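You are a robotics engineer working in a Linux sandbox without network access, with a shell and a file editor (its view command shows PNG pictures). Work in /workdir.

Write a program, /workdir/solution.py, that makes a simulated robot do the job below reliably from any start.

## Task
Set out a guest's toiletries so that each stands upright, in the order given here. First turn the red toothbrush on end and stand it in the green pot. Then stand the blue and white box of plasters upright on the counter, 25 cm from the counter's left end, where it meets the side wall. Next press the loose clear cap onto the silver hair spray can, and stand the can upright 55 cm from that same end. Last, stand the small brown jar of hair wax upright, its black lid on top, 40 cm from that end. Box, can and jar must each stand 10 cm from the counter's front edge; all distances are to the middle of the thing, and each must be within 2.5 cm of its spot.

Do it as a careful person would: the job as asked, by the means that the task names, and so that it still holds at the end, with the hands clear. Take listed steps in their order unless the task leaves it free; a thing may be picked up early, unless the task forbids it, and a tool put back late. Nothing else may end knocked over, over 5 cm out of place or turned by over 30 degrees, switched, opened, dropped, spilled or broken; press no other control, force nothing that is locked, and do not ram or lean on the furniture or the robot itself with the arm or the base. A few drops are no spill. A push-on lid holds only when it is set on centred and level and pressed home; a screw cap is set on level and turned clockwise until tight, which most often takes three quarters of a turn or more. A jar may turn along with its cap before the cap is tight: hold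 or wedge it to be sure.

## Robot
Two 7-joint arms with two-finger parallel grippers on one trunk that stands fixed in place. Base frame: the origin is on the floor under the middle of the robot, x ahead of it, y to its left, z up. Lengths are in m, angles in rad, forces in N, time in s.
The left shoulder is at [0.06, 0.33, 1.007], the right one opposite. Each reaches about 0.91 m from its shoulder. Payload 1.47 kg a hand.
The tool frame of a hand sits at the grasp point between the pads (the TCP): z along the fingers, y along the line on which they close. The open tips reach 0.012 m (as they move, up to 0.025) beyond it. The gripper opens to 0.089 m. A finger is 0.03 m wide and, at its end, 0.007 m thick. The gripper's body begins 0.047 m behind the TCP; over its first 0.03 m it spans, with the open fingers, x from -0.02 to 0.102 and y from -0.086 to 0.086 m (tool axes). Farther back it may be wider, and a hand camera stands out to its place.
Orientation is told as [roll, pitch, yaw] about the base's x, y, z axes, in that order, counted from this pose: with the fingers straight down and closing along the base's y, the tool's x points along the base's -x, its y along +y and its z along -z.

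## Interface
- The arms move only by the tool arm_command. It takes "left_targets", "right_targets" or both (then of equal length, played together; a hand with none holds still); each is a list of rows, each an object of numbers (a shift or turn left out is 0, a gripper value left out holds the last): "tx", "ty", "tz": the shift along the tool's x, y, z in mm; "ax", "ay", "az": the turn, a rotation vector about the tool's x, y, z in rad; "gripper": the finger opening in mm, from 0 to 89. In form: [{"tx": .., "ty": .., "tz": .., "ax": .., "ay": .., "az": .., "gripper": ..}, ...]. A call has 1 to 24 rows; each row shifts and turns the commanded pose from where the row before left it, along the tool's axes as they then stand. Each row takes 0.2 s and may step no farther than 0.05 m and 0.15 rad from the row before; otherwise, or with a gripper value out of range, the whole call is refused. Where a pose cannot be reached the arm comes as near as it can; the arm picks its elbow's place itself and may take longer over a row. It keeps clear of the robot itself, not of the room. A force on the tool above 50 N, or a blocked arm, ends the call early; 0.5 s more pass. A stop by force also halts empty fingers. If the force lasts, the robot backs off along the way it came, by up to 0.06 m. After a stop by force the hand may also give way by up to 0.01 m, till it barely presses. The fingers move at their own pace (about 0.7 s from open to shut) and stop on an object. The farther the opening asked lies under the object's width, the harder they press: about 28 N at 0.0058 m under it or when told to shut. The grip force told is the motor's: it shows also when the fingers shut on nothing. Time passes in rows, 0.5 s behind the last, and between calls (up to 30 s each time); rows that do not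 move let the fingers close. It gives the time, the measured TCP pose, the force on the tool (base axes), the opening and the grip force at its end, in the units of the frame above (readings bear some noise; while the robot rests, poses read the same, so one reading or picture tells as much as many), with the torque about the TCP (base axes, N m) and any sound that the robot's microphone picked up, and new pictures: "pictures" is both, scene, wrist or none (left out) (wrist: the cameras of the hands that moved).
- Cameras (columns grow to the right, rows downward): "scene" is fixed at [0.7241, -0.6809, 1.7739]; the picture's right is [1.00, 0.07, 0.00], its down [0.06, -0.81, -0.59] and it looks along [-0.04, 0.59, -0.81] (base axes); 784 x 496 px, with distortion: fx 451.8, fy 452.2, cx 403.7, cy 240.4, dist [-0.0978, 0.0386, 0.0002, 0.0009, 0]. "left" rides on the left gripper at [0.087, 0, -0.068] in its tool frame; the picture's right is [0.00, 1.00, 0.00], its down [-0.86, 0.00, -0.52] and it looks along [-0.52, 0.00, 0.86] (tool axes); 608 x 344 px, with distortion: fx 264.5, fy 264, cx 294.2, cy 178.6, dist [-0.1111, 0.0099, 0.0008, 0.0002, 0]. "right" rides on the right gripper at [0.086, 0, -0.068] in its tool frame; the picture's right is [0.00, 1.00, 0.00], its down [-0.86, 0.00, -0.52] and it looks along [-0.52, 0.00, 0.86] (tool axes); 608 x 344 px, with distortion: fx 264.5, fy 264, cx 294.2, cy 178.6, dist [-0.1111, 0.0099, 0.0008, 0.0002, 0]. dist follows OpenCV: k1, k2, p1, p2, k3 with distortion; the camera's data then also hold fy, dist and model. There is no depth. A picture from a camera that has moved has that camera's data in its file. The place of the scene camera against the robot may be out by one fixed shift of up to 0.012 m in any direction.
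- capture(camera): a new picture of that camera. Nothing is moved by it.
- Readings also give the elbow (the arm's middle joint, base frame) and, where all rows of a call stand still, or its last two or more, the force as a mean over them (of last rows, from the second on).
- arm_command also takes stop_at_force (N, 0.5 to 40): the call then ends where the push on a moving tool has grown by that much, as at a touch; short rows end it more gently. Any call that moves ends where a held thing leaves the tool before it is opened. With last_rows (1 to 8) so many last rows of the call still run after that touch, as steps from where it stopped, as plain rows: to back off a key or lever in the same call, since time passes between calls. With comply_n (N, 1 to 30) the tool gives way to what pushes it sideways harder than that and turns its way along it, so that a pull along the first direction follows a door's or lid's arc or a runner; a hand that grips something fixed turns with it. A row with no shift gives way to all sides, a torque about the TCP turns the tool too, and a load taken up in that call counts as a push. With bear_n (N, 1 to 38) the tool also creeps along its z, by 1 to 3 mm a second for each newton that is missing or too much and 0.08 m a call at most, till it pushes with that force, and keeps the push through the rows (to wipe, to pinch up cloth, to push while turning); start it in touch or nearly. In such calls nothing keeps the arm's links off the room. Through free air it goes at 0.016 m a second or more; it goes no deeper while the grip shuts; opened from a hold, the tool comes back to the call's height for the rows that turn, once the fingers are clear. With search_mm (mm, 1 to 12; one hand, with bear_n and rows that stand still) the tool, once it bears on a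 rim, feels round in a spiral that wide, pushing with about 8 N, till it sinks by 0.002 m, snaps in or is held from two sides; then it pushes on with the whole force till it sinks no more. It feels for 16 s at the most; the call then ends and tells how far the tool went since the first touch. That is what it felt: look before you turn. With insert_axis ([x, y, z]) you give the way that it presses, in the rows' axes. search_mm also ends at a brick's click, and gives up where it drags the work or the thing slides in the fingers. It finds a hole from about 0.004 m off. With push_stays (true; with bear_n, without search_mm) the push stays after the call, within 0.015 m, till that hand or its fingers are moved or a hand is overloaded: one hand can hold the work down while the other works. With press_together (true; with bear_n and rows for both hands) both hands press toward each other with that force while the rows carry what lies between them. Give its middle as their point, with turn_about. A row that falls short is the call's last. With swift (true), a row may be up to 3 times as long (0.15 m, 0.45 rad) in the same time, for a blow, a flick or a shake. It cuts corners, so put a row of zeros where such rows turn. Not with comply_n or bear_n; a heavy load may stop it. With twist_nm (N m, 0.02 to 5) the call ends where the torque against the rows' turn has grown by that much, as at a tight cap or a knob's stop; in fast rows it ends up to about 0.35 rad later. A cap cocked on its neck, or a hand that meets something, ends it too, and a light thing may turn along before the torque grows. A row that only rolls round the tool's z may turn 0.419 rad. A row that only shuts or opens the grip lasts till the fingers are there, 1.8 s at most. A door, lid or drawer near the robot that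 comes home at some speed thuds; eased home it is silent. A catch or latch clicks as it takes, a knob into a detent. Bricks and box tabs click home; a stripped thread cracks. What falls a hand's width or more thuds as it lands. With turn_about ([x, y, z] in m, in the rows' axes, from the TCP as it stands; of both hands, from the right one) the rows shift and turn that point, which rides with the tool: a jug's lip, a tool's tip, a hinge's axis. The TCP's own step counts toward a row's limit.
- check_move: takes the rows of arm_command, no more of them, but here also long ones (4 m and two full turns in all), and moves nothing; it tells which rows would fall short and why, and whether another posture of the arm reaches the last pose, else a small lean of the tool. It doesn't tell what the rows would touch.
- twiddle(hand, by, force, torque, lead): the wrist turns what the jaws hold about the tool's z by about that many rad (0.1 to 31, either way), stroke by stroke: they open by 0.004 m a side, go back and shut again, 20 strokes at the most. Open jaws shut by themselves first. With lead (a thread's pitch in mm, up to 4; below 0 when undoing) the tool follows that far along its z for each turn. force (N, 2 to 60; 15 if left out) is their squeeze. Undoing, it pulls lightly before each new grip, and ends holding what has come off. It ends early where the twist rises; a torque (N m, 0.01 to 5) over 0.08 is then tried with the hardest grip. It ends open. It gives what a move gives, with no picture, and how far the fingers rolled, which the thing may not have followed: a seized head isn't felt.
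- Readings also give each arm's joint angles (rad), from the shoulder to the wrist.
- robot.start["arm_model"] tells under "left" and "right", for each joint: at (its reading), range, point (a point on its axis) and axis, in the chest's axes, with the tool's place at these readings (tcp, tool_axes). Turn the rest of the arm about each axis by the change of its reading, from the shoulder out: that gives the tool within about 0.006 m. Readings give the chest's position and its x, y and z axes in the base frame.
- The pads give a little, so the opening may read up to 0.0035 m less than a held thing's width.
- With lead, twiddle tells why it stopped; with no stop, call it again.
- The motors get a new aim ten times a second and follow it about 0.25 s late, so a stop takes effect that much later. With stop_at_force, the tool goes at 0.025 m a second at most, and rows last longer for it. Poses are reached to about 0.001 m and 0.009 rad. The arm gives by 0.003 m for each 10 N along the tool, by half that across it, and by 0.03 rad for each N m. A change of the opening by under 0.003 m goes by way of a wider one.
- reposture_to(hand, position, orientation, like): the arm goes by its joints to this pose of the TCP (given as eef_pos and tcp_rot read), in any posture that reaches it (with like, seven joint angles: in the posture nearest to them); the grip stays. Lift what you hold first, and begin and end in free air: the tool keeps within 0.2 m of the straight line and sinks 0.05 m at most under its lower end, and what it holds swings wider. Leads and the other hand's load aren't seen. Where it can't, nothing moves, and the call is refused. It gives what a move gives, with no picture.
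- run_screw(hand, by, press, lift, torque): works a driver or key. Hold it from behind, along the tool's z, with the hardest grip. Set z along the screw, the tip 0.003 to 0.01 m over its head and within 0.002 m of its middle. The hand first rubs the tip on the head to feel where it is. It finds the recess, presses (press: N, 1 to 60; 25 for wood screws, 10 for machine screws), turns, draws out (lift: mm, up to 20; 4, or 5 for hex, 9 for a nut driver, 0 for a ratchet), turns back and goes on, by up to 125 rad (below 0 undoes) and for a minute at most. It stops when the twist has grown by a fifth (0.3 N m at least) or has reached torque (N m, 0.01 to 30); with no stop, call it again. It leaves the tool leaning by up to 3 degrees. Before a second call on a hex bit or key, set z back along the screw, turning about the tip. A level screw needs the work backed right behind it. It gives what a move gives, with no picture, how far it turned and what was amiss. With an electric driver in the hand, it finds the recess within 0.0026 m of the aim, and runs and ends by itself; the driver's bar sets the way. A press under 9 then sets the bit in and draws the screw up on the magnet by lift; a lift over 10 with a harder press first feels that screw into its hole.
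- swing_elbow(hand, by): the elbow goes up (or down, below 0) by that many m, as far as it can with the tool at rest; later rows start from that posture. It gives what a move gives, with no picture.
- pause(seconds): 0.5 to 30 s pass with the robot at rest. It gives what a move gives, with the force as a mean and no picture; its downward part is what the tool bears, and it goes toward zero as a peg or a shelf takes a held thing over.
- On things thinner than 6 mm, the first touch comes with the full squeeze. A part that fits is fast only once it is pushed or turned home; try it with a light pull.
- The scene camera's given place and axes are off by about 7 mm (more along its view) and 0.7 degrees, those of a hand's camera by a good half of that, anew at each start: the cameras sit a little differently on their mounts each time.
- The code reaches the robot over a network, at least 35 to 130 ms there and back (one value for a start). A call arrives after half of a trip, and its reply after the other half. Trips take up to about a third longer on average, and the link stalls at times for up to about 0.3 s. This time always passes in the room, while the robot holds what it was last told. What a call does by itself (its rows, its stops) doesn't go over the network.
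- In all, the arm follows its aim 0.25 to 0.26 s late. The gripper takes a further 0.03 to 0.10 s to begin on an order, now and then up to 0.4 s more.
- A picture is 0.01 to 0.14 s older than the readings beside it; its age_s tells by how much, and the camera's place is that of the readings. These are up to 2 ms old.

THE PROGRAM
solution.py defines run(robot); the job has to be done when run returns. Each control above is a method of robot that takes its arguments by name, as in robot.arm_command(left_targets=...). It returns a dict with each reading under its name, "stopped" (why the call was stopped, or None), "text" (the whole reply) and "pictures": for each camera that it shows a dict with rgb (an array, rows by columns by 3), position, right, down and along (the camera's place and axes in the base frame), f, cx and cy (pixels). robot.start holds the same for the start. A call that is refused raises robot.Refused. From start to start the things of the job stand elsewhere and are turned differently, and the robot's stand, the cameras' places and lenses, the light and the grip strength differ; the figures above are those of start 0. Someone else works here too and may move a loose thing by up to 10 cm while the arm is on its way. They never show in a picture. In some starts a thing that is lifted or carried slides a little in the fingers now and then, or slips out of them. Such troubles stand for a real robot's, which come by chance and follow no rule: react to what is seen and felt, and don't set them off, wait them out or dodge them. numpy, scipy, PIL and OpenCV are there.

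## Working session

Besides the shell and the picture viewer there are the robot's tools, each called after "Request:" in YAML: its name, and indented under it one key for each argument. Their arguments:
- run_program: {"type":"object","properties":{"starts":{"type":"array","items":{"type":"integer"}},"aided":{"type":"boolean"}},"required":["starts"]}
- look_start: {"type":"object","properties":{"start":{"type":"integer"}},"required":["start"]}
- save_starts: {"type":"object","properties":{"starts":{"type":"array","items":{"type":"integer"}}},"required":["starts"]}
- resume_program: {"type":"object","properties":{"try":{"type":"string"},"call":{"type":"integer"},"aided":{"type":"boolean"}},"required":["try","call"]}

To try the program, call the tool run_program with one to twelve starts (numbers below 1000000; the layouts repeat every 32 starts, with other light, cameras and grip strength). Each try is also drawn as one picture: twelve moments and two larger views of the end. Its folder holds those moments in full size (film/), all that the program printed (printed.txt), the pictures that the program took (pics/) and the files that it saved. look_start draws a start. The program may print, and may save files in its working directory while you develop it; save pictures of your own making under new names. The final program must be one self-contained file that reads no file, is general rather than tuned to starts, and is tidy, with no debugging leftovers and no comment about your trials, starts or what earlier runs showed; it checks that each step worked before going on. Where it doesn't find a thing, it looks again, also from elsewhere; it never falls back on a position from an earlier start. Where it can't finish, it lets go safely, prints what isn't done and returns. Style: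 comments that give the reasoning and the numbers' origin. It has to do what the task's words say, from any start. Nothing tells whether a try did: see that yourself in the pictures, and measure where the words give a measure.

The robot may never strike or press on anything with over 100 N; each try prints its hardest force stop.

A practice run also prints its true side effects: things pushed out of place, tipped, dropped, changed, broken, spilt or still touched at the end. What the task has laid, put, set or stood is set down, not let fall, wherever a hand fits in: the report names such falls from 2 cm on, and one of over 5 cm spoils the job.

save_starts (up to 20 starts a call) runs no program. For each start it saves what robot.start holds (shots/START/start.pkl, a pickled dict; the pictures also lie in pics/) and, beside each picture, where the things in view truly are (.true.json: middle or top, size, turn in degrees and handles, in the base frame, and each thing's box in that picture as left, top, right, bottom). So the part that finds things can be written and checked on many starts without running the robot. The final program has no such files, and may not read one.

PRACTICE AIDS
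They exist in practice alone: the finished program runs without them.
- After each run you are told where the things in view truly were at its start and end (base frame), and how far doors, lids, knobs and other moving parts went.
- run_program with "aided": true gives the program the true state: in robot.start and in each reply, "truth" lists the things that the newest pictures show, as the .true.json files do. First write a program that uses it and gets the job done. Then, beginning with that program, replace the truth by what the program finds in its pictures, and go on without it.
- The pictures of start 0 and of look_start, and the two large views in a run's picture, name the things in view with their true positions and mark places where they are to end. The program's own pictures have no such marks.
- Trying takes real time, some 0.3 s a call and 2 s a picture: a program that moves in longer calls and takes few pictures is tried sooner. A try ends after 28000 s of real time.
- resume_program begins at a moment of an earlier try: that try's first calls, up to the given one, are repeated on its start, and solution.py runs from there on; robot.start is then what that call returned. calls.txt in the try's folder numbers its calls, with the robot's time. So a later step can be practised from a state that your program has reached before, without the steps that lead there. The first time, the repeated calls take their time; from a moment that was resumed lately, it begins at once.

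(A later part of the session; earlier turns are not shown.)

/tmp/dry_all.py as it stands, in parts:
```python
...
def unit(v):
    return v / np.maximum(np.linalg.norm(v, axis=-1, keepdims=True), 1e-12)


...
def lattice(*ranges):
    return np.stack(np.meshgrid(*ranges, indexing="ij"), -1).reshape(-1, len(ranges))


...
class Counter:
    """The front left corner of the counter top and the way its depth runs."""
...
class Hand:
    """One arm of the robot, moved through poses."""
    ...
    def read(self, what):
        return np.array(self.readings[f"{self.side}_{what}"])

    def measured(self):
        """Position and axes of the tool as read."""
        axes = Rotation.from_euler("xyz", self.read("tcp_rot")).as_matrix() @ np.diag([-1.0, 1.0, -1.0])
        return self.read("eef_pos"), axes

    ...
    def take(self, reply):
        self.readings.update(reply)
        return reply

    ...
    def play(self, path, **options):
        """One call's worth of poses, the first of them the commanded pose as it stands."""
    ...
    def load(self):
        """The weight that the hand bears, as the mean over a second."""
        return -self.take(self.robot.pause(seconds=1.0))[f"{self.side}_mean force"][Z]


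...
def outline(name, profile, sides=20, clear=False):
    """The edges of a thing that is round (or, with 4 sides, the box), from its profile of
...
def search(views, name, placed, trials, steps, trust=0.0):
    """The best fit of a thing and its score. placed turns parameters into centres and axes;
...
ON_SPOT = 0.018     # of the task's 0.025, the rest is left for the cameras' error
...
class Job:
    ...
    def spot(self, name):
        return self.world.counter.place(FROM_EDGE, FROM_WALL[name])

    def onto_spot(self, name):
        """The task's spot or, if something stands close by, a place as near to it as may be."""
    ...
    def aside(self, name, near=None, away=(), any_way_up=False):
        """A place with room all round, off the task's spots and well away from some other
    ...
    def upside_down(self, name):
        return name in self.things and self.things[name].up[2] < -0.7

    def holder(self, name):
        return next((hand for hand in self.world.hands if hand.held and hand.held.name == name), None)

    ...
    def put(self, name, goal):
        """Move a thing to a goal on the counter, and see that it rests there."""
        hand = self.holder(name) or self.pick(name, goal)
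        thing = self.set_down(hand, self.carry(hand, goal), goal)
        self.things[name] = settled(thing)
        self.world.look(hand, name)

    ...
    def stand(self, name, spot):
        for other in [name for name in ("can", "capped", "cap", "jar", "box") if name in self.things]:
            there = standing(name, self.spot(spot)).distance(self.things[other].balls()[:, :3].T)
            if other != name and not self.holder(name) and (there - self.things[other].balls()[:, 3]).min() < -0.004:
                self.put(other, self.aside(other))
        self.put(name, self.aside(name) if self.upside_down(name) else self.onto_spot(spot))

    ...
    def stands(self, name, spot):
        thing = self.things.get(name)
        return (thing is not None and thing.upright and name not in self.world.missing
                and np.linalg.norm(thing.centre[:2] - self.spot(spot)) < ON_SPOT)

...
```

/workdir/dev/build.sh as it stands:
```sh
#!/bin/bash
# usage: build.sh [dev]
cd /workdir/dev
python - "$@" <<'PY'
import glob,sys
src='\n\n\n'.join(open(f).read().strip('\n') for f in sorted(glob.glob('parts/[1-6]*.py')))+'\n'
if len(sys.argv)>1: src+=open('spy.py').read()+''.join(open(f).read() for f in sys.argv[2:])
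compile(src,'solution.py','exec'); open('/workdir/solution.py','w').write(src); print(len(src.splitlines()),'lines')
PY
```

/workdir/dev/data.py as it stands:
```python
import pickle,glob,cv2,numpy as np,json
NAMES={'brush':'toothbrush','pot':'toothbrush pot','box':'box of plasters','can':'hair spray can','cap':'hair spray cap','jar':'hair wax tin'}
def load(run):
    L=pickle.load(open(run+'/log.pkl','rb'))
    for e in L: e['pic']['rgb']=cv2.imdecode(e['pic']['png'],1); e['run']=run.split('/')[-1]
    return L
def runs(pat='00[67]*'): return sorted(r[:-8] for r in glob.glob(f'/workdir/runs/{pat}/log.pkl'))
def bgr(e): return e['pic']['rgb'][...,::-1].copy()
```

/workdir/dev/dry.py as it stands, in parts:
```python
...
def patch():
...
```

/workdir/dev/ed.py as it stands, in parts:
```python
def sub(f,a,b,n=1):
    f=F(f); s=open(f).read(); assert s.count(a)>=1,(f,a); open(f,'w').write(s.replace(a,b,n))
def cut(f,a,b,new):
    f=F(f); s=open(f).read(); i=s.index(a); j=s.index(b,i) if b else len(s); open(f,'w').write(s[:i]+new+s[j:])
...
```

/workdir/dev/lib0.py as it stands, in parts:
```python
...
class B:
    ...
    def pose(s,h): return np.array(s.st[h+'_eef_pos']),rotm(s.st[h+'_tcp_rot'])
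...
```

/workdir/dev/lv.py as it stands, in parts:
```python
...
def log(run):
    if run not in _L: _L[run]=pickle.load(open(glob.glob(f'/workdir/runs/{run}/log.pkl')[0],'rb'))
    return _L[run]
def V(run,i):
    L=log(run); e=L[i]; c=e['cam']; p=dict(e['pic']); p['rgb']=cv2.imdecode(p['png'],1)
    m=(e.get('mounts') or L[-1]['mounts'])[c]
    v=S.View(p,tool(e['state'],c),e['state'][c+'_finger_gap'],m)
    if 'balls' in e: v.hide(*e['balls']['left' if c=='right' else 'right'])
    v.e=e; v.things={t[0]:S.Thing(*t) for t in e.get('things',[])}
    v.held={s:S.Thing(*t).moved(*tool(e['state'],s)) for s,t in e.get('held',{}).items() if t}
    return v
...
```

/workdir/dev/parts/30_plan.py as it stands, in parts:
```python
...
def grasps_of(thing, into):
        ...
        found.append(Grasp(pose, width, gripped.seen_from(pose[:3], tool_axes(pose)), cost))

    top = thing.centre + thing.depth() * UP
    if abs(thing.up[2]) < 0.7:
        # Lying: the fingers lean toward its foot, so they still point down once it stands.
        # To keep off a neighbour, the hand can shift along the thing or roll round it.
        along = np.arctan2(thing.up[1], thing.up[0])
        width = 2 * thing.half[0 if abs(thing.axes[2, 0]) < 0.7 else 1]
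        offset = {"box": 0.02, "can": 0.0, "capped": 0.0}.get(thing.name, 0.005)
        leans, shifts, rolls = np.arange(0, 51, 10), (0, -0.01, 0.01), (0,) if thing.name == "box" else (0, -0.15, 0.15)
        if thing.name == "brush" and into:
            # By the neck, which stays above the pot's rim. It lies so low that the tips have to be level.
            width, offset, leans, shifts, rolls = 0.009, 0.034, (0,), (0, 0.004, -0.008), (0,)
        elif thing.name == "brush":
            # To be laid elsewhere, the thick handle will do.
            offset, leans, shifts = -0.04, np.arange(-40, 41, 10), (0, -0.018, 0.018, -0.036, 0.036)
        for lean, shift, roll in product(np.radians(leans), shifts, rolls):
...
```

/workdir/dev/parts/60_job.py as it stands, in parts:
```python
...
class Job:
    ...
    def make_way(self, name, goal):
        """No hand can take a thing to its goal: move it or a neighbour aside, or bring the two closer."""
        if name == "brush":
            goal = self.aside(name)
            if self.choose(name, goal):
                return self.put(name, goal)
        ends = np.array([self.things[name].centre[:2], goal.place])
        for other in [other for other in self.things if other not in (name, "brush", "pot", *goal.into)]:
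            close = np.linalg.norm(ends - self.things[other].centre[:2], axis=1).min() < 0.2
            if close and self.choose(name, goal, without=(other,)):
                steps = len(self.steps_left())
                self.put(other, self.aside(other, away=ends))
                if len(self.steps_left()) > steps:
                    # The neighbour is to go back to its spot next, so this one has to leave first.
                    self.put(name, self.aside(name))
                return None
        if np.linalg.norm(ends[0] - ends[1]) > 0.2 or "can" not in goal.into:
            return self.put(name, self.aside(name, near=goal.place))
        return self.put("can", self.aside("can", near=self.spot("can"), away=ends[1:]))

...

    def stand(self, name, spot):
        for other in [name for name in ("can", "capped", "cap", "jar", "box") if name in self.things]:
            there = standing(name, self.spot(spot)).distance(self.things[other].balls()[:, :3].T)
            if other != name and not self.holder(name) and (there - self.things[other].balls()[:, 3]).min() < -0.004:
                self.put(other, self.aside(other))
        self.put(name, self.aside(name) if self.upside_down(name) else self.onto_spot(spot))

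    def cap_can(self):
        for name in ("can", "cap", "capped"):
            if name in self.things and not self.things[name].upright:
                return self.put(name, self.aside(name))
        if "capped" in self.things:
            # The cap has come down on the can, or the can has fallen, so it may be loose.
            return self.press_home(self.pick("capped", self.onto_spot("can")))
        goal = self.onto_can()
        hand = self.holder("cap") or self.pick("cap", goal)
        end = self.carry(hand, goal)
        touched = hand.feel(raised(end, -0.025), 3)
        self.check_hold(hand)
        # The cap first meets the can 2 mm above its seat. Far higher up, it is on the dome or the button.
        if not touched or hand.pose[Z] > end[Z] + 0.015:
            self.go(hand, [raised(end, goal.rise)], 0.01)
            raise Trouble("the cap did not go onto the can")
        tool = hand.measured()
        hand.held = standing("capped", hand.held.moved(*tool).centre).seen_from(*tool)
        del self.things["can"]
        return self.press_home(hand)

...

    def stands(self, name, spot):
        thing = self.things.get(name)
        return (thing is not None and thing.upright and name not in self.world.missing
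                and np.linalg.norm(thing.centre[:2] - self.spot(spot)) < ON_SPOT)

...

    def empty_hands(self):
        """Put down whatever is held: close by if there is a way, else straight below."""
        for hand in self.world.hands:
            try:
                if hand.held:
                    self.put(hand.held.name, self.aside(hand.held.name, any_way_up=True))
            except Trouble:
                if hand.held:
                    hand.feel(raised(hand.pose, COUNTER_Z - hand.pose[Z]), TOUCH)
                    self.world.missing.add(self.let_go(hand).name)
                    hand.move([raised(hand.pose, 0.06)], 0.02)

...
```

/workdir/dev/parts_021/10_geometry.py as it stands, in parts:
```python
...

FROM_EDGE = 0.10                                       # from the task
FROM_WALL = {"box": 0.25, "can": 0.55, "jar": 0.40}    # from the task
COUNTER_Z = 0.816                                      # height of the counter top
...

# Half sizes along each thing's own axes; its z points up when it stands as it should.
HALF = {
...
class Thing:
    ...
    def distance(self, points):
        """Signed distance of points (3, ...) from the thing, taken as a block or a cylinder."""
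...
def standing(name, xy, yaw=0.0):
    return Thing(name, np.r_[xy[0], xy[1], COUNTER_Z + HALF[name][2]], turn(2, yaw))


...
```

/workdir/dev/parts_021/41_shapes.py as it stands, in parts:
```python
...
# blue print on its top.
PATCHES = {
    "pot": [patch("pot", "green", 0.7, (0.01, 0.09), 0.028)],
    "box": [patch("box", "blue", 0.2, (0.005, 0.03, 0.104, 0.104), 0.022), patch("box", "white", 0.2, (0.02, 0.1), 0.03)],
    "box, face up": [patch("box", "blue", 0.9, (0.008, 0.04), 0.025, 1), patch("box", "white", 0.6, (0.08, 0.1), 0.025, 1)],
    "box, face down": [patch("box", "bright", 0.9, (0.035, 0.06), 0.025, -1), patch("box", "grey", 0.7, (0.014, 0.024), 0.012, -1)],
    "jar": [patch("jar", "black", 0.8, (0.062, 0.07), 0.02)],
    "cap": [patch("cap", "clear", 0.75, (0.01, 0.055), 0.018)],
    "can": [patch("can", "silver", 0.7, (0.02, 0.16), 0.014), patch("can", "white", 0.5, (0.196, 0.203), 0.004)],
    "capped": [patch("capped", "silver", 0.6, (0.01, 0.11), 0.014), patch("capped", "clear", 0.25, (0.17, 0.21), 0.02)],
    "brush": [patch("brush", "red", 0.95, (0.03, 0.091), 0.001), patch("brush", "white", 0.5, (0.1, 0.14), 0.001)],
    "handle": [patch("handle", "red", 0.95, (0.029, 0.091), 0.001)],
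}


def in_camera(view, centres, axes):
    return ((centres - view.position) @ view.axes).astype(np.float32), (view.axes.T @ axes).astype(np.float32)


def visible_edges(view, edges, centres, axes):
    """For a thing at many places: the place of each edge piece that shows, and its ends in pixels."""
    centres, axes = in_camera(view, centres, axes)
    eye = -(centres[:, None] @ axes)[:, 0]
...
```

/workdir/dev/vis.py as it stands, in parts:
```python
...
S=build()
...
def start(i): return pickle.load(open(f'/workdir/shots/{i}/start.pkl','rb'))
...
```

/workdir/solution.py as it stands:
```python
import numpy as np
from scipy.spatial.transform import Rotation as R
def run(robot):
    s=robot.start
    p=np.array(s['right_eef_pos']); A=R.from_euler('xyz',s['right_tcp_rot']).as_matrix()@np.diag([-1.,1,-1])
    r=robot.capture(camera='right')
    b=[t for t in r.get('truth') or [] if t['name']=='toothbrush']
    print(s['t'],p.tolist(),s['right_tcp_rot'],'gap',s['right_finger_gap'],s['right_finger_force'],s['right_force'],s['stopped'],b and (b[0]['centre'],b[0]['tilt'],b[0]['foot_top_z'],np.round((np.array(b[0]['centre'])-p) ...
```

Request:
resume_program:
  try: "028_start104"
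  call: 26
  aided: true

```text
start 104: the program ran to its end; ended at 56 s after 1 calls; force stops 0; side effects: none; picture: runs/030_start104/film.png
truly, at the start (base frame, m): toothbrush middle [0.448, -0.154, 0.824], turned 24.0 degrees; toothbrush pot top [0.543, -0.419, 0.822], turned 127.0 degrees; box of plasters middle [0.542, 0.31, 0.868], turned -40.0 degrees; short counter top [0.765, 0.17, 0.816], turned -90.0 degrees; hair spray can middle [0.41, 0.073, 0.91], turned 25.0 degrees; hair wax tin middle [0.58, 0.08, 0.85], turned -90.0 degrees; spray button middle [0.41, 0.073, 1.013], slid to -0.0 (shut 0.0, open 0.003); wax tin lid middle [0.58, 0.08, 0.88], turned -90.0 degrees; hair spray cap middle [0.58, 0.18, 0.846], turned -90.0 degrees
truly, at the end (base frame, m): toothbrush middle [0.528, -0.184, 0.824], turned 0.0 degrees; toothbrush pot top [0.543, -0.419, 0.822], turned 127.0 degrees; box of plasters middle [0.542, 0.31, 0.868], turned -40.0 degrees; short counter top [0.765, 0.17, 0.816], turned -90.0 degrees; hair spray can middle [0.41, 0.073, 0.91], turned 25.0 degrees; hair wax tin middle [0.58, 0.08, 0.85], turned -90.0 degrees; toothbrush pot middle [0.543, -0.419, 0.866], turned 127.0 degrees; spray button middle [0.41, 0.073, 1.013], slid to -0.0 (shut 0.0, open 0.003); sponge middle [0.73, -0.03, 0.832]; wax tin lid middle [0.58, 0.08, 0.88], turned -90.0 degrees; nail brush middle [0.73, 0.08, 0.833], turned -5.0 degrees; hair spray cap middle [0.58, 0.18, 0.846], turned -90.0 degrees; scrubbing brush middle [0.89, 0.023, 0.858], turned -85.0 degrees; soap pump middle [0.982, -0.226, 0.959], slid to -0.0 (shut 0.0, open 0.015)
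truly, parts that move: spray button slides from 0 (shut) to 3 (open) mm: -0 at the start, -0 to -0 on the way, -0 at the end; top towel drawer slides from 0 (shut) to 400 (open) mm: 0 at the start, 0 to 0 on the way, 0 at the end; left cupboard door turns from 0 (shut) to 95 (open) degrees: 0 at the start, 0 to 0 on the way, 0 at the end; soap pump slides from 0 (shut) to 15 (open) mm: -0 at the start, -0 to -0 on the way, -0 at the end
55.9 [0.5363, -0.2328, 0.931] [-0.007, 0.485, 2.784] gap 0.0001 22.8 [-0.5, -0.4, 0.5] stopped in row 14 (right hand): the held thing left the tool; the commanded pose is now the measured one ([0.528, -0.184, 0.824], 0, [0.816, 0.833], [-72.0, -42.0, 83.0])
```

Request:
resume_program:
  try: "028_start110"
  call: 25
  aided: true

```text
start 110: the program ran to its end; ended at 56 s after 1 calls; force stops 0; side effects: none; picture: runs/031_start110/film.png
truly, at the start (base frame, m): toothbrush middle [0.378, -0.376, 0.824], turned -52.0 degrees; toothbrush pot top [0.517, -0.213, 0.822], turned -175.0 degrees; box of plasters middle [0.356, 0.326, 0.868], turned -40.0 degrees; short counter top [0.715, 0.22, 0.816], turned -90.0 degrees; hair spray can middle [0.386, -0.037, 0.91], turned 55.0 degrees; hair wax tin middle [0.53, 0.13, 0.85], turned -90.0 degrees; spray button middle [0.386, -0.037, 1.013], slid to -0.0 (shut 0.0, open 0.003); wax tin lid middle [0.53, 0.13, 0.88], turned -90.0 degrees; hair spray cap middle [0.53, 0.23, 0.846], turned -90.0 degrees; toothbrush pot middle [0.517, -0.213, 0.866], turned -175.0 degrees
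truly, at the end (base frame, m): toothbrush middle [0.419, -0.345, 0.824], turned -44.0 degrees; toothbrush pot top [0.517, -0.213, 0.822], turned -175.0 degrees; box of plasters middle [0.356, 0.326, 0.868], turned -40.0 degrees; short counter top [0.715, 0.22, 0.816], turned -90.0 degrees; hair spray can middle [0.386, -0.037, 0.91], turned 55.0 degrees; hair wax tin middle [0.53, 0.13, 0.85], turned -90.0 degrees; toothbrush pot middle [0.517, -0.213, 0.866], turned -175.0 degrees; spray button middle [0.386, -0.037, 1.013], slid to -0.0 (shut 0.0, open 0.003); wax tin lid middle [0.53, 0.13, 0.88], turned -90.0 degrees; hair spray cap middle [0.53, 0.23, 0.846], turned -90.0 degrees; sponge middle [0.68, 0.02, 0.832]
truly, parts that move: spray button slides from 0 (shut) to 3 (open) mm: -0 at the start, -0 to -0 on the way, -0 at the end; left cupboard door turns from 0 (shut) to 95 (open) degrees: 0 at the start, 0 to 0 on the way, 0 at the end
55.5 [0.4476, -0.3207, 0.9635] [0.001, 0.002, 2.23] gap 0.0 19.9 [-0.4, -0.2, 0.1] stopped in row 9 (right hand): the held thing left the tool; the commanded pose is now the measured one ([0.419, -0.345, 0.824], 11, [0.815, 0.834], [1.0, 37.0, 140.0])
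```

```bash
cd /workdir/dev; ./build.sh >/dev/null; cat >> /workdir/solution.py <<'E'

def run(robot):
    import pickle
    st=pickle.load(open('/workdir/shots/14/start.pkl','rb'))
    rd=dict(robot.start)
    if 'arm_model' not in rd: robot.start['arm_model']=st['arm_model']
    h=Hand(robot,'right',rd)
    def show():
        h.take(robot.capture(camera='right'))
        b=[t for t in rd.get('truth') or [] if t['name']=='toothbrush']; p,A=h.measured()
        print(rd['t'],np.round(p,3),h.gap,h.read('finger_force'),b and (b[0]['tilt'],b[0]['yaw'],np.round((np.array(b[0]['centre'])-p)@A*1000).tolist()))
    show(); a=h.pose.copy(); e=a.copy(); e[:3]=[0.4476,-0.3207,0.9635]; e[:3]+=0.5*(e-a)[:3]
    for k in range(1,13):
        s=h.play(np.array([h.pose,a+(e-a)*k/12])); show()
        if s: print(s); break
E
```

```text
(no output)
```

Request:
resume_program:
  try: "028_start110"
  call: 24
  aided: true

```text
start 110: the program ran to its end; ended at 57 s after 9 calls; force stops 0; side effects: none; picture: runs/032_start110/film.png
truly, at the start (base frame, m): toothbrush middle [0.378, -0.376, 0.824], turned -52.0 degrees; toothbrush pot top [0.517, -0.213, 0.822], turned -175.0 degrees; box of plasters middle [0.356, 0.326, 0.868], turned -40.0 degrees; short counter top [0.715, 0.22, 0.816], turned -90.0 degrees; hair spray can middle [0.386, -0.037, 0.91], turned 55.0 degrees; hair wax tin middle [0.53, 0.13, 0.85], turned -90.0 degrees; spray button middle [0.386, -0.037, 1.013], slid to -0.0 (shut 0.0, open 0.003); wax tin lid middle [0.53, 0.13, 0.88], turned -90.0 degrees; hair spray cap middle [0.53, 0.23, 0.846], turned -90.0 degrees; toothbrush pot middle [0.517, -0.213, 0.866], turned -175.0 degrees
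truly, at the end (base frame, m): toothbrush middle [0.409, -0.362, 0.824], turned -53.0 degrees; toothbrush pot top [0.517, -0.213, 0.822], turned -175.0 degrees; box of plasters middle [0.356, 0.326, 0.868], turned -40.0 degrees; short counter top [0.715, 0.22, 0.816], turned -90.0 degrees; hair spray can middle [0.386, -0.037, 0.91], turned 55.0 degrees; hair wax tin middle [0.53, 0.13, 0.85], turned -90.0 degrees; toothbrush pot middle [0.517, -0.213, 0.866], turned -175.0 degrees; spray button middle [0.386, -0.037, 1.013], slid to -0.0 (shut 0.0, open 0.003); wax tin lid middle [0.53, 0.13, 0.88], turned -90.0 degrees; hair spray cap middle [0.53, 0.23, 0.846], turned -90.0 degrees
truly, parts that move: spray button slides from 0 (shut) to 3 (open) mm: -0 at the start, -0 to -0 on the way, -0 at the end; left cupboard door turns from 0 (shut) to 95 (open) degrees: 0 at the start, 0 to 0 on the way, 0 at the end
53.2 [ 0.398 -0.403  0.857] 0.0098 24.5 (0, -53.0, [-34.0, -1.0, 17.0])
54.1 [ 0.404 -0.393  0.87 ] 0.0098 25.4 (0, -52.0, [-34.0, -1.0, 17.0])
55.1 [ 0.41  -0.382  0.883] 0.0098 24.7 (0, -52.0, [-34.0, -0.0, 16.0])
56.0 [ 0.417 -0.373  0.897] 0.0098 0.0 (26, -53.0, [-14.0, 1.0, 71.0])
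57.2 [ 0.417 -0.371  0.899] 0.0 20.8 (11, -53.0, [-12.0, 1.0, 75.0])
stopped in row 1 (right hand): the held thing left the tool; the commanded pose is now the measured one
```

```bash
cd /workdir/dev; grep -A40 'FORCED' ../runs/021_start0/log.txt | grep 'fit n=1 \|view' | cut -c1-170; cat lv.py; cat rp.py; python lv.py 021_start0:29,30,31,32
```

```text
[ 83  189.7]     view left 29 [0.53, -0.07, 1.16, 6.28, 0.5, 0.0]
[ 86  199.3]     view right 30 [0.53, -0.21, 1.16, 0.0, 0.5, 0.0]
[ 87  199.3]       fit n=1 v=2 d=0.37 s=0.27 can [642.9, -109.9, 918.5] up [0.0, 0.0, 1.0] x [1.0, 0.0, 0.0] err [-2.1, 1.1, 8.5] tilt 0 yaw -167.0
[ 87  199.3]       fit n=1 v=2 d=0.37 s=0.14 capped [639.3, -110.6, 921.5] up [0.0, 0.0, 1.0] x [1.0, 0.0, 0.0] err [-5.7, 0.4, 11.5] tilt 0 yaw -167.0
[ 89  210.9]     view left 31 [0.55, -0.11, 1.16, 6.28, 0.5, 0.0]
[ 90  210.9]       fit n=1 v=2 d=0.35 s=0.26 can [642.7, -110.1, 918.5] up [0.0, 0.0, 1.0] x [1.0, 0.0, 0.0] err [-2.3, 0.9, 8.5] tilt 0 yaw -167.0
[ 90  210.9]       fit n=1 v=2 d=0.34 s=0.12 capped [642.1, -108.9, 921.5] up [0.0, 0.0, 1.0] x [1.0, 0.0, 0.0] err [-2.9, 2.1, 11.5] tilt 0 yaw -167.0
[ 91  215.0]     view left 32 [0.43, -0.11, 1.16, 6.28, 0.5, 0.0]
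[ 92  215.0]       fit n=1 v=2 d=0.39 s=0.29 can [643.4, -110.2, 918.5] up [0.0, 0.0, 1.0] x [1.0, 0.0, 0.0] err [-1.6, 0.8, 8.5] tilt 0 yaw -167.0
[ 92  215.0]       fit n=1 v=2 d=0.38 s=0.20 capped [644.2, -109.6, 921.5] up [0.0, 0.0, 1.0] x [1.0, 0.0, 0.0] err [-0.8, 1.4, 11.5] tilt 0 yaw -167.0
[ 93  220.5]     view left 33 [0.59, 0.19, 1.16, 6.28, 0.5, 0.0]
[ 94  220.5]       fit n=1 v=2 d=0.46 s=0.35 can [643.0, -109.8, 918.5] up [0.0, 0.0, 1.0] x [1.0, 0.0, 0.0] err [-2.0, 1.2, 8.5] tilt 0 yaw -167.0
[ 94  220.5]       fit n=1 v=2 d=0.46 s=0.31 capped [642.7, -110.1, 921.5] up [0.0, 0.0, 1.0] x [1.0, 0.0, 0.0] err [-2.3, 0.9, 11.5] tilt 0 yaw -167.0
# helpers to view logged pictures of new-style runs
import sys,pickle,numpy as np,cv2
sys.path.insert(0,'/workdir/dev')
from vis import *
_L={}
def log(run):
    if run not in _L: _L[run]=pickle.load(open(glob.glob(f'/workdir/runs/{run}/log.pkl')[0],'rb'))
    return _L[run]
def V(run,i):
    L=log(run); e=L[i]; c=e['cam']; p=dict(e['pic']); p['rgb']=cv2.imdecode(p['png'],1)
    m=(e.get('mounts') or L[-1]['mounts'])[c]
    v=S.View(p,tool(e['state'],c),e['state'][c+'_finger_gap'],m)
    if 'balls' in e: v.hide(*e['balls']['left' if c=='right' else 'right'])
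    v.e=e; v.things={t[0]:S.Thing(*t) for t in e.get('things',[])}
    v.held={s:S.Thing(*t).moved(*tool(e['state'],s)) for s,t in e.get('held',{}).items() if t}
    return v
def sheet(ims,cols,out):
    h,w=ims[0].shape[:2]; ims=[cv2.resize(i,(w,h)) for i in ims]
    while len(ims)%cols: ims.append(np.zeros_like(ims[0]))
    cv2.imwrite(out,np.vstack([np.hstack(ims[k:k+cols]) for k in range(0,len(ims),cols)]))
if __name__=='__main__':
    ims=[]
    for a in sys.argv[1:]:
        run,idx=a.split(':')
        for i in map(int,idx.split(',')):
            v=V(run,i); im=show(v); im[v.shown<.5]=im[v.shown<.5]*.8+[40,0,0]
            for t in v.things.values(): draw(v,t,im,col=(0,200,0))
            for t in v.held.values(): draw(v,t,im,col=(0,255,255))
            cv2.putText(im,f'{run[-9:]} {i} {v.e["cam"]}',(10,20),0,.6,(0,255,255),2); ims.append(im)
    sheet(ims,2,'/tmp/v.png')
# rebuild a Job from a logged picture entry
import pickle,glob,sys,types,numpy as np
src='\n\n\n'.join(open(f).read().strip('\n') for f in sorted(glob.glob('/workdir/dev/parts/[1-6]*.py')))+'\n'
open('/tmp/rp_all.py','w').write(src); S=types.ModuleType('rp_all'); sys.modules['rp_all']=S; exec(compile(src,'/tmp/rp_all.py','exec'),S.__dict__)
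def r2(v): return np.round(np.asarray(v,float),2).tolist()
def job(run,i):
    e=pickle.load(open(f'/workdir/runs/{run}/log.pkl','rb'))[i]
    st=pickle.load(open(f'/workdir/shots/{int(run.split("start")[1])%32}/start.pkl','rb'))
    R=types.SimpleNamespace(start=dict(e['state'],arm_model=st['arm_model']))
    j=S.Job(R); w=j.world; w.counter=S.Counter(*e['counter'])
    for t in e['things']: w.things[t[0]]=S.Thing(*t)
    for h in w.hands:
        t=e['held'][h.side]; h.held=t and S.Thing(*t); h.width=h.gap; h.mount=e['mounts'][h.side]
    j.e=e; return j
def index(run,n):
    return [i for i,e in enumerate(pickle.load(open(f'/workdir/runs/{run}/log.pkl','rb'))) if e['n']==n][0]
```

View /tmp/v.png

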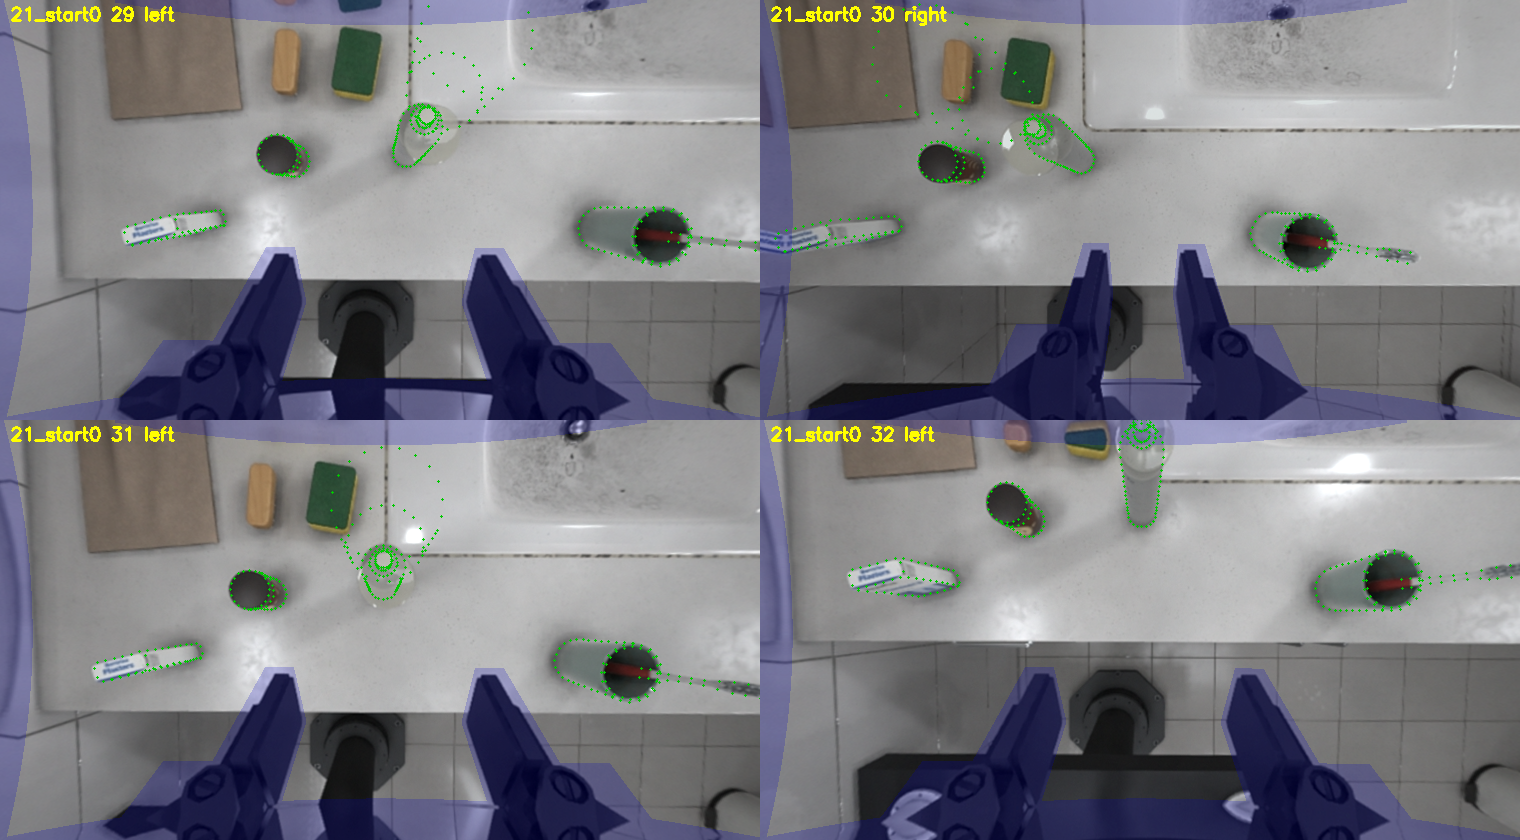

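```bash
cd /workdir/dev; cat vis.py | head -30; cat > t_askew.py <<'E'
from lv import *
import time
def fit_on_can(views,can):
    def placed(trials):
        up=S.unit(np.c_[trials[:,2:],np.ones(len(trials))])
        across=S.unit(np.cross(up,[1.0,0,0]))
        centres=np.c_[can.centre[:2]+trials[:,:2],np.full(len(trials),S.COUNTER_Z+S.CAP_SEAT+0.038)]
        return centres,np.stack([across,np.cross(up,across),up],-1)
    trials=S.lattice(*[np.arange(-3,4)*0.006]*2,*[np.arange(-3,4)*0.16]*2)
    return S.search(views,"cap",placed,trials,[.006,.006,.16,.16],1.0)
def go(run,idx):
    vs=[V(run,i) for i in idx]; t=time.time(); can=vs[-1].things.get('can') or log(run) and V(run,5).things['can']
    th,s=fit_on_can(vs,can); print(run,idx,round(s,2),np.round((th.centre-can.centre)*1000),np.round(th.up,2),round(time.time()-t,1))
for idx in ([29,30],[30,31],[31,32],[32,33],[2,3],[3,4]): go('021_start0',idx)
for r in range(100,112):
    for idx in ([2,3],[3,4]): go(f'028_start{r}',idx)
E
export OMP_NUM_THREADS=1 OPENBLAS_NUM_THREADS=1; python t_askew.py
```

```text
import sys; sys.path.insert(0,'/workdir/dev')
from data import *
import glob
def build(upto='4'):
    src=''.join(open(f).read()+'\n\n' for f in sorted(glob.glob('/workdir/dev/parts/[1-4]*.py')))
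    g={'__name__':'vis_'}; import types; m=types.ModuleType('vis_'); sys.modules['vis_']=m; exec(compile(src,'all','exec'),m.__dict__); open('/tmp/all.py','w').write(src); return m
S=build()
from scipy.spatial.transform import Rotation
def tool(st,side): return np.array(st[side+'_eef_pos']),Rotation.from_euler('xyz',st[side+'_tcp_rot']).as_matrix()@np.diag([-1.,1,-1])
def start(i): return pickle.load(open(f'/workdir/shots/{i}/start.pkl','rb'))
def start_truth(i):
    T={}
    for c in ['scene','left','right']:
        for t in json.load(open(f'/workdir/shots/{i}/pics/000_{c}.true.json'))['things']:
            if t['name']=='toothbrush pot' and 'centre' not in t: t=dict(t,centre=[t['top'][0],t['top'][1],.866],yaw=0)
            T.setdefault(t['name'],t)
    j=T['hair wax tin']['centre']; T.setdefault('hair spray cap',dict(name='hair spray cap',centre=[j[0],j[1]+.1,.846],yaw=0))
    return T
def show(v): return np.ascontiguousarray(np.clip(v.rgb[...,::-1]*170,0,255).astype(np.uint8))
def thing_of(name,T):
    t=T[NAMES['can' if name=='capped' else name]]; c=np.array(t['centre']); yaw=np.radians(t.get('yaw',0))
    if name=='brush': return S.Thing(name,np.r_[c[:2],S.COUNTER_Z+0.005],S.turn(2,yaw)@S.turn(1,np.pi/2))
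    return S.standing(name,c,yaw)
def views(run):
    L=load(run); mounts={}
    for e in L:
        if e['cam']=='scene': continue
        a=(e['pic'],tool(e['state'],e['cam']),e['state'][e['cam']+'_finger_gap'])
        if e['cam'] not in mounts: mounts[e['cam']]=S.calibrated(S.View(*a))[0]
        e['args']=a+(mounts[e['cam']],)
021_start0 [29, 30] 0.33 [-12.  -2.  86.] [-0.34 -0.03  0.94] 0.8
021_start0 [30, 31] 0.32 [-12.  -2.  86.] [-0.34 -0.02  0.94] 0.8
021_start0 [31, 32] 0.33 [-11.  -2.  86.] [-0.35 -0.01  0.94] 0.7
021_start0 [32, 33] 0.38 [-11.  -2.  86.] [-0.36 -0.04  0.93] 1.0
021_start0 [2, 3] 0.15 [-17.   5.  86.] [-0.52  0.02  0.85] 0.7
021_start0 [3, 4] 0.21 [-11.  16.  86.] [-0.27  0.33  0.9 ] 0.9
028_start100 [2, 3] 0.3 [ 5. -0. 86.] [0.13 0.01 0.99] 0.7
028_start100 [3, 4] 0.19 [ 5.  0. 86.] [0.15 0.03 0.99] 0.7
028_start101 [2, 3] 0.15 [14. -2. 86.] [ 0.38 -0.08  0.92] 0.7
028_start101 [3, 4] 0.13 [ 5. 18. 86.] [0.19 0.49 0.85] 0.8
028_start102 [2, 3] 0.22 [ 1. 14. 86.] [-0.04  0.43  0.9 ] 1.1
028_start102 [3, 4] 0.2 [-14.   0.  86.] [-0.43 -0.08  0.9 ] 1.1
028_start103 [2, 3] 0.13 [ 4.  1. 86.] [ 0.19 -0.33  0.92] 0.7
028_start103 [3, 4] 0.2 [16. 10. 86.] [0.38 0.11 0.92] 0.8
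028_start104 [2, 3] 0.19 [13.  1. 86.] [ 0.42 -0.03  0.91] 0.7
028_start104 [3, 4] 0.22 [13.  1. 86.] [ 0.42 -0.03  0.91] 0.9
028_start105 [2, 3] 0.16 [ 4. 10. 86.] [0.13 0.21 0.97] 1.1
028_start105 [3, 4] 0.22 [-7. 16. 86.] [-0.21  0.4   0.89] 1.1
028_start106 [2, 3] 0.17 [-14.   9.  86.] [-0.4   0.23  0.89] 1.2
028_start106 [3, 4] 0.15 [-4.  7. 86.] [-0.15  0.18  0.97] 0.9
028_start107 [2, 3] 0.25 [-11.   6.  86.] [-0.35  0.13  0.93] 1.0
028_start107 [3, 4] 0.21 [-11.   6.  86.] [-0.35  0.13  0.93] 0.7
028_start108 [2, 3] 0.25 [ 3.  6. 86.] [0.06 0.13 0.99] 0.9
028_start108 [3, 4] 0.17 [ 4.  6. 86.] [0.06 0.14 0.99] 0.7
028_start109 [2, 3] 0.22 [13. -7. 86.] [ 0.33 -0.13  0.94] 0.9
028_start109 [3, 4] 0.15 [-8.  7. 86.] [-0.22  0.24  0.95] 0.8
028_start110 [2, 3] 0.16 [-7.  1. 86.] [-0.22  0.03  0.97] 0.8
028_start110 [3, 4] 0.15 [-7.  3. 86.] [0.34 0.53 0.78] 0.7
028_start111 [2, 3] 0.28 [ 5. -2. 86.] [ 0.12 -0.01  0.99] 0.9
028_start111 [3, 4] 0.2 [ 5. -3. 86.] [ 0.14 -0.02  0.99] 1.1
```

```bash
cd /workdir/dev; sed -i 's/"capped"/"capped can"/g' parts/*.py; sed -i "s/'capped'/'capped can'/g" spy.py hook_drop.py; ./build.sh; awk 'length>120{print FILENAME": "FNR": "length": "$0}' parts/*.py; python - <<'E'
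import ast,re,collections
s=open('/workdir/solution.py').read(); t=ast.parse(s)
names=collections.Counter(re.findall(r'[A-Za-z_]\w*',s))
for n in ast.walk(t):
    if isinstance(n,(ast.FunctionDef,ast.ClassDef)) and names[n.name]<2: print('unused',n.name)
    if isinstance(n,ast.FunctionDef):
        body=ast.get_source_segment(s,n); c=collections.Counter(re.findall(r'[A-Za-z_]\w*',body))
        for m in ast.walk(n):
            if isinstance(m,ast.Name) and isinstance(m.ctx,ast.Store) and c[m.id]<2 and m.id!='_': print('unused local',n.name,m.id)
            if isinstance(m,ast.arg) and c[m.arg]<2 and m.arg!='self': print('unused arg',n.name,m.arg)
for n in t.body:
    if isinstance(n,ast.Assign):
        for m in ast.walk(n.targets[0]):
            if isinstance(m,ast.Name) and names[m.id]<2: print('unused const',m.id)
E
grep -n -i 'open(\|pickle\|truth\|start [0-9]\|trial run\|earlier\|debug' /workdir/solution.py
```

```text
1895 lines
parts/20_arm.py: 43: 121:     LINKS = np.array([(3, 3, 0.0, 0.05, 0.087), (3, 3, 0.0, -0.05, 0.087), (3, 5, 0.3, 0, 0.075), (3, 5, 0.55, 0, 0.065),
parts/41_shapes.py: 45: 125:     "capped can": outline("capped can", [(0, 0), (0, 0.023), (0.151, 0.023), (0.151, 0.0256), (0.2103, 0.025), (0.2103, 0)]),
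parts/41_shapes.py: 47: 123:     "brush": outline("brush", [(0.075, 0.0067), (0.115, 0.0036), (0.148, 0.003), (0.16, 0.006), (0.188, 0.006)], sides=12),
parts/41_shapes.py: 81: 122:     "box": [patch("box", "blue", 0.2, (0.005, 0.03, 0.104, 0.104), 0.022), patch("box", "white", 0.2, (0.02, 0.1), 0.03)],
parts/41_shapes.py: 82: 124:     "box, face up": [patch("box", "blue", 0.9, (0.008, 0.04), 0.025, 1), patch("box", "white", 0.6, (0.08, 0.1), 0.025, 1)],
parts/41_shapes.py: 83: 132:     "box, face down": [patch("box", "bright", 0.9, (0.035, 0.06), 0.025, -1), patch("box", "grey", 0.7, (0.014, 0.024), 0.012, -1)],
parts/41_shapes.py: 87: 132:     "capped can": [patch("capped can", "silver", 0.6, (0.01, 0.11), 0.014), patch("capped can", "clear", 0.25, (0.17, 0.21), 0.02)],
parts/41_shapes.py: 198: 122:         askew, score = search(views, name, placed, lattice(slides, slides, np.arange(-14, 15) * 0.1), [0.005, 0.005, 0.1])
parts/60_job.py: 400: 122:                  ("stand the can on its spot", self.stands("capped can", "can"), lambda: self.stand("capped can", "can")),
```

```bash
cd /workdir/dev; python - <<'E'
from ed import *
sub(20,"""    LINKS = np.array([(3, 3, 0.0, 0.05, 0.087), (3, 3, 0.0, -0.05, 0.087), (3, 5, 0.3, 0, 0.075), (3, 5, 0.55, 0, 0.065),
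                      (3, 5, 0.8, 0, 0.065), (5, 5, 0.0, 0, 0.080), (5, 6, 0.4, 0, 0.055)])""",
"""    LINKS = np.array([(3, 3, 0.0, 0.05, 0.087), (3, 3, 0.0, -0.05, 0.087),
                      (3, 5, 0.3, 0, 0.075), (3, 5, 0.55, 0, 0.065), (3, 5, 0.8, 0, 0.065),
                      (5, 5, 0.0, 0, 0.080), (5, 6, 0.4, 0, 0.055)])""")
sub(41,"""    "capped can": outline("capped can", [(0, 0), (0, 0.023), (0.151, 0.023), (0.151, 0.0256), (0.2103, 0.025), (0.2103, 0)]),""",
"""    "capped can": outline("capped can", [(0, 0), (0, 0.023), (0.151, 0.023), (0.151, 0.0256), (0.2103, 0.025),
                                         (0.2103, 0)]),""")
sub(41,"""    "brush": outline("brush", [(0.075, 0.0067), (0.115, 0.0036), (0.148, 0.003), (0.16, 0.006), (0.188, 0.006)], sides=12),""",
"""    "brush": outline("brush", [(0.075, 0.0067), (0.115, 0.0036), (0.148, 0.003), (0.16, 0.006), (0.188, 0.006)],
                     sides=12),""")
cut(41,'PATCHES = {','def in_camera','''PATCHES = {
    "pot": [patch("pot", "green", 0.7, (0.01, 0.09), 0.028)],
    "box": [patch("box", "blue", 0.2, (0.005, 0.03, 0.104, 0.104), 0.022),
            patch("box", "white", 0.2, (0.02, 0.1), 0.03)],
    "box, face up": [patch("box", "blue", 0.9, (0.008, 0.04), 0.025, face=1),
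                     patch("box", "white", 0.6, (0.08, 0.1), 0.025, face=1)],
    "box, face down": [patch("box", "bright", 0.9, (0.035, 0.06), 0.025, face=-1),
                       patch("box", "grey", 0.7, (0.014, 0.024), 0.012, face=-1)],
    "jar": [patch("jar", "black", 0.8, (0.062, 0.07), 0.02)],
    "cap": [patch("cap", "clear", 0.75, (0.01, 0.055), 0.018)],
    "can": [patch("can", "silver", 0.7, (0.02, 0.16), 0.014),
            patch("can", "white", 0.5, (0.196, 0.203), 0.004)],
    "capped can": [patch("capped can", "silver", 0.6, (0.01, 0.11), 0.014),
                   patch("capped can", "clear", 0.25, (0.17, 0.21), 0.02)],
    "brush": [patch("brush", "red", 0.95, (0.03, 0.091), 0.001),
              patch("brush", "white", 0.5, (0.1, 0.14), 0.001)],
    "handle": [patch("handle", "red", 0.95, (0.029, 0.091), 0.001)],
}


''')
sub(41,"""        askew, score = search(views, name, placed, lattice(slides, slides, np.arange(-14, 15) * 0.1), [0.005, 0.005, 0.1])""",
"""        trials = lattice(slides, slides, np.arange(-14, 15) * 0.1)
        askew, score = search(views, name, placed, trials, [0.005, 0.005, 0.1])""")
cut(60,'    def stand(self, name, spot):','    def cap_can','''    def stand(self, name):
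        for other in [other for other in ("can", "capped can", "cap", "jar", "box") if other in self.things]:
            balls = self.things[other].balls()
            room = (standing(name, self.spot(name)).distance(balls[:, :3].T) - balls[:, 3]).min()
            if other != name and not self.holder(name) and room < -0.004:
                self.put(other, self.aside(other))
        self.put(name, self.aside(name) if self.upside_down(name) else self.onto_spot(name))

''')
sub(10,'FROM_WALL = {"box": 0.25, "can": 0.55, "jar": 0.40}    # from the task','FROM_WALL = {"box": 0.25, "capped can": 0.55, "jar": 0.40}')
sub(60,'near=self.spot("can")','near=self.spot("capped can")')
sub(60,'self.onto_spot("can")','self.onto_spot("capped can")')
cut(60,'    def stands(self','    def empty_hands','''    def stands(self, name):
        thing = self.things.get(name)
        return (thing is not None and thing.upright and name not in self.world.missing
                and np.linalg.norm(thing.centre[:2] - self.spot(name)) < ON_SPOT)

    def steps_left(self):
        steps = [("stand the toothbrush in the pot", self.world.potted, self.pot_brush),
                 ("stand the box on its spot", self.stands("box"), lambda: self.stand("box")),
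                 ("press the cap onto the can", self.cap_holds, self.cap_can),
                 ("stand the can on its spot", self.stands("capped can"), lambda: self.stand("capped can")),
                 ("stand the jar on its spot", self.stands("jar"), lambda: self.stand("jar"))]
        return [(what, action) for what, done, action in steps if not done]

''')
cut(10,'FROM_EDGE = ','# Half sizes','''# The spots, from the task.
FROM_EDGE = 0.10
FROM_WALL = {"box": 0.25, "capped can": 0.55, "jar": 0.40}

COUNTER_Z = 0.816                   # height of the counter top
UP = np.array([0.0, 0.0, 1.0])
LYING = (-np.pi / 2, np.pi / 2)     # turns that lay a standing thing down

''')
sub(10,'''    "capped can": (0.026, 0.026, 0.1055),   # the can with its cap on''','''    "capped can": (0.026, 0.026, 0.1055),''')
E
grep -n 'spot("can")\|FROM_WALL' parts/*.py; awk 'length>120{print FILENAME": "FNR": "length": "$0}' parts/*.py; sed -n 1,45p parts/10_geometry.py; export OMP_NUM_THREADS=1 OPENBLAS_NUM_THREADS=1; python dry.py 3 14
```

```text
parts/10_geometry.py:15:FROM_WALL = {"box": 0.25, "capped can": 0.55, "jar": 0.40}
parts/60_job.py:36:        return self.world.counter.place(FROM_EDGE, FROM_WALL[name])
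parts/60_job.py:56:        taken += [self.spot(other) for other in FROM_WALL]
parts/60_job.py:58:        wanted += [0.11] * len(FROM_WALL) + [0.2] * len(away)
"""Set out a guest's toiletries: toothbrush, box of plasters, hair spray, hair wax."""
from dataclasses import dataclass, replace
from itertools import product

import cv2
import numpy as np
from scipy.spatial.transform import Rotation

# ---------------------------------------------------------------------------
# The job and the things (metres, radians, newtons; base frame)
# ---------------------------------------------------------------------------

# The spots, from the task.
FROM_EDGE = 0.10
FROM_WALL = {"box": 0.25, "capped can": 0.55, "jar": 0.40}

COUNTER_Z = 0.816                   # height of the counter top
UP = np.array([0.0, 0.0, 1.0])
LYING = (-np.pi / 2, np.pi / 2)     # turns that lay a standing thing down

# Half sizes along each thing's own axes; its z points up when it stands as it should.
HALF = {
    "brush": (0.007, 0.007, 0.095),
    "handle": (0.007, 0.007, 0.095),    # the brush again, as it is known while its head is in the hand
    "pot": (0.039, 0.039, 0.050),
    "box": (0.036, 0.013, 0.0525),
    "can": (0.023, 0.023, 0.1025),      # with the spray button
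    "capped can": (0.026, 0.026, 0.1055),
    "cap": (0.026, 0.026, 0.030),
    "jar": (0.028, 0.028, 0.036),       # with the lid
}
POT_FLOOR = 0.006     # thickness of the pot's bottom
CAP_SEAT = 0.151      # height of the cap's rim over the can's foot once it is home


def unit(v):
    return v / np.maximum(np.linalg.norm(v, axis=-1, keepdims=True), 1e-12)


def wrap(angle):
    return (angle + np.pi) % (2 * np.pi) - np.pi


def turn(axis, angle):
    """Rotation matrices about the x (0), y (1) or z (2) axis, for any shape of angle."""
3 ok rows 585 elbow 0.056 21s r:brush[-1.57, 0.0, 0.0] l:box[5.59, -0.17, 0.16] l:cap[5.24, 0.0, 0.0] l:jar[4.97, 0.0, 0.0] 
14 ok rows 536 elbow 0.068 15s r:brush[-0.91, 0.0, 0.0] l:box[8.73, 0.0, 0.0] l:cap[5.24, 0.0, 0.0] l:jar[7.07, 0.0, 0.0] 
```

```bash
cd /workdir/dev; rm -rf parts_033; cp -r parts parts_033; ./build.sh dev
```

```text
2002 lines
```

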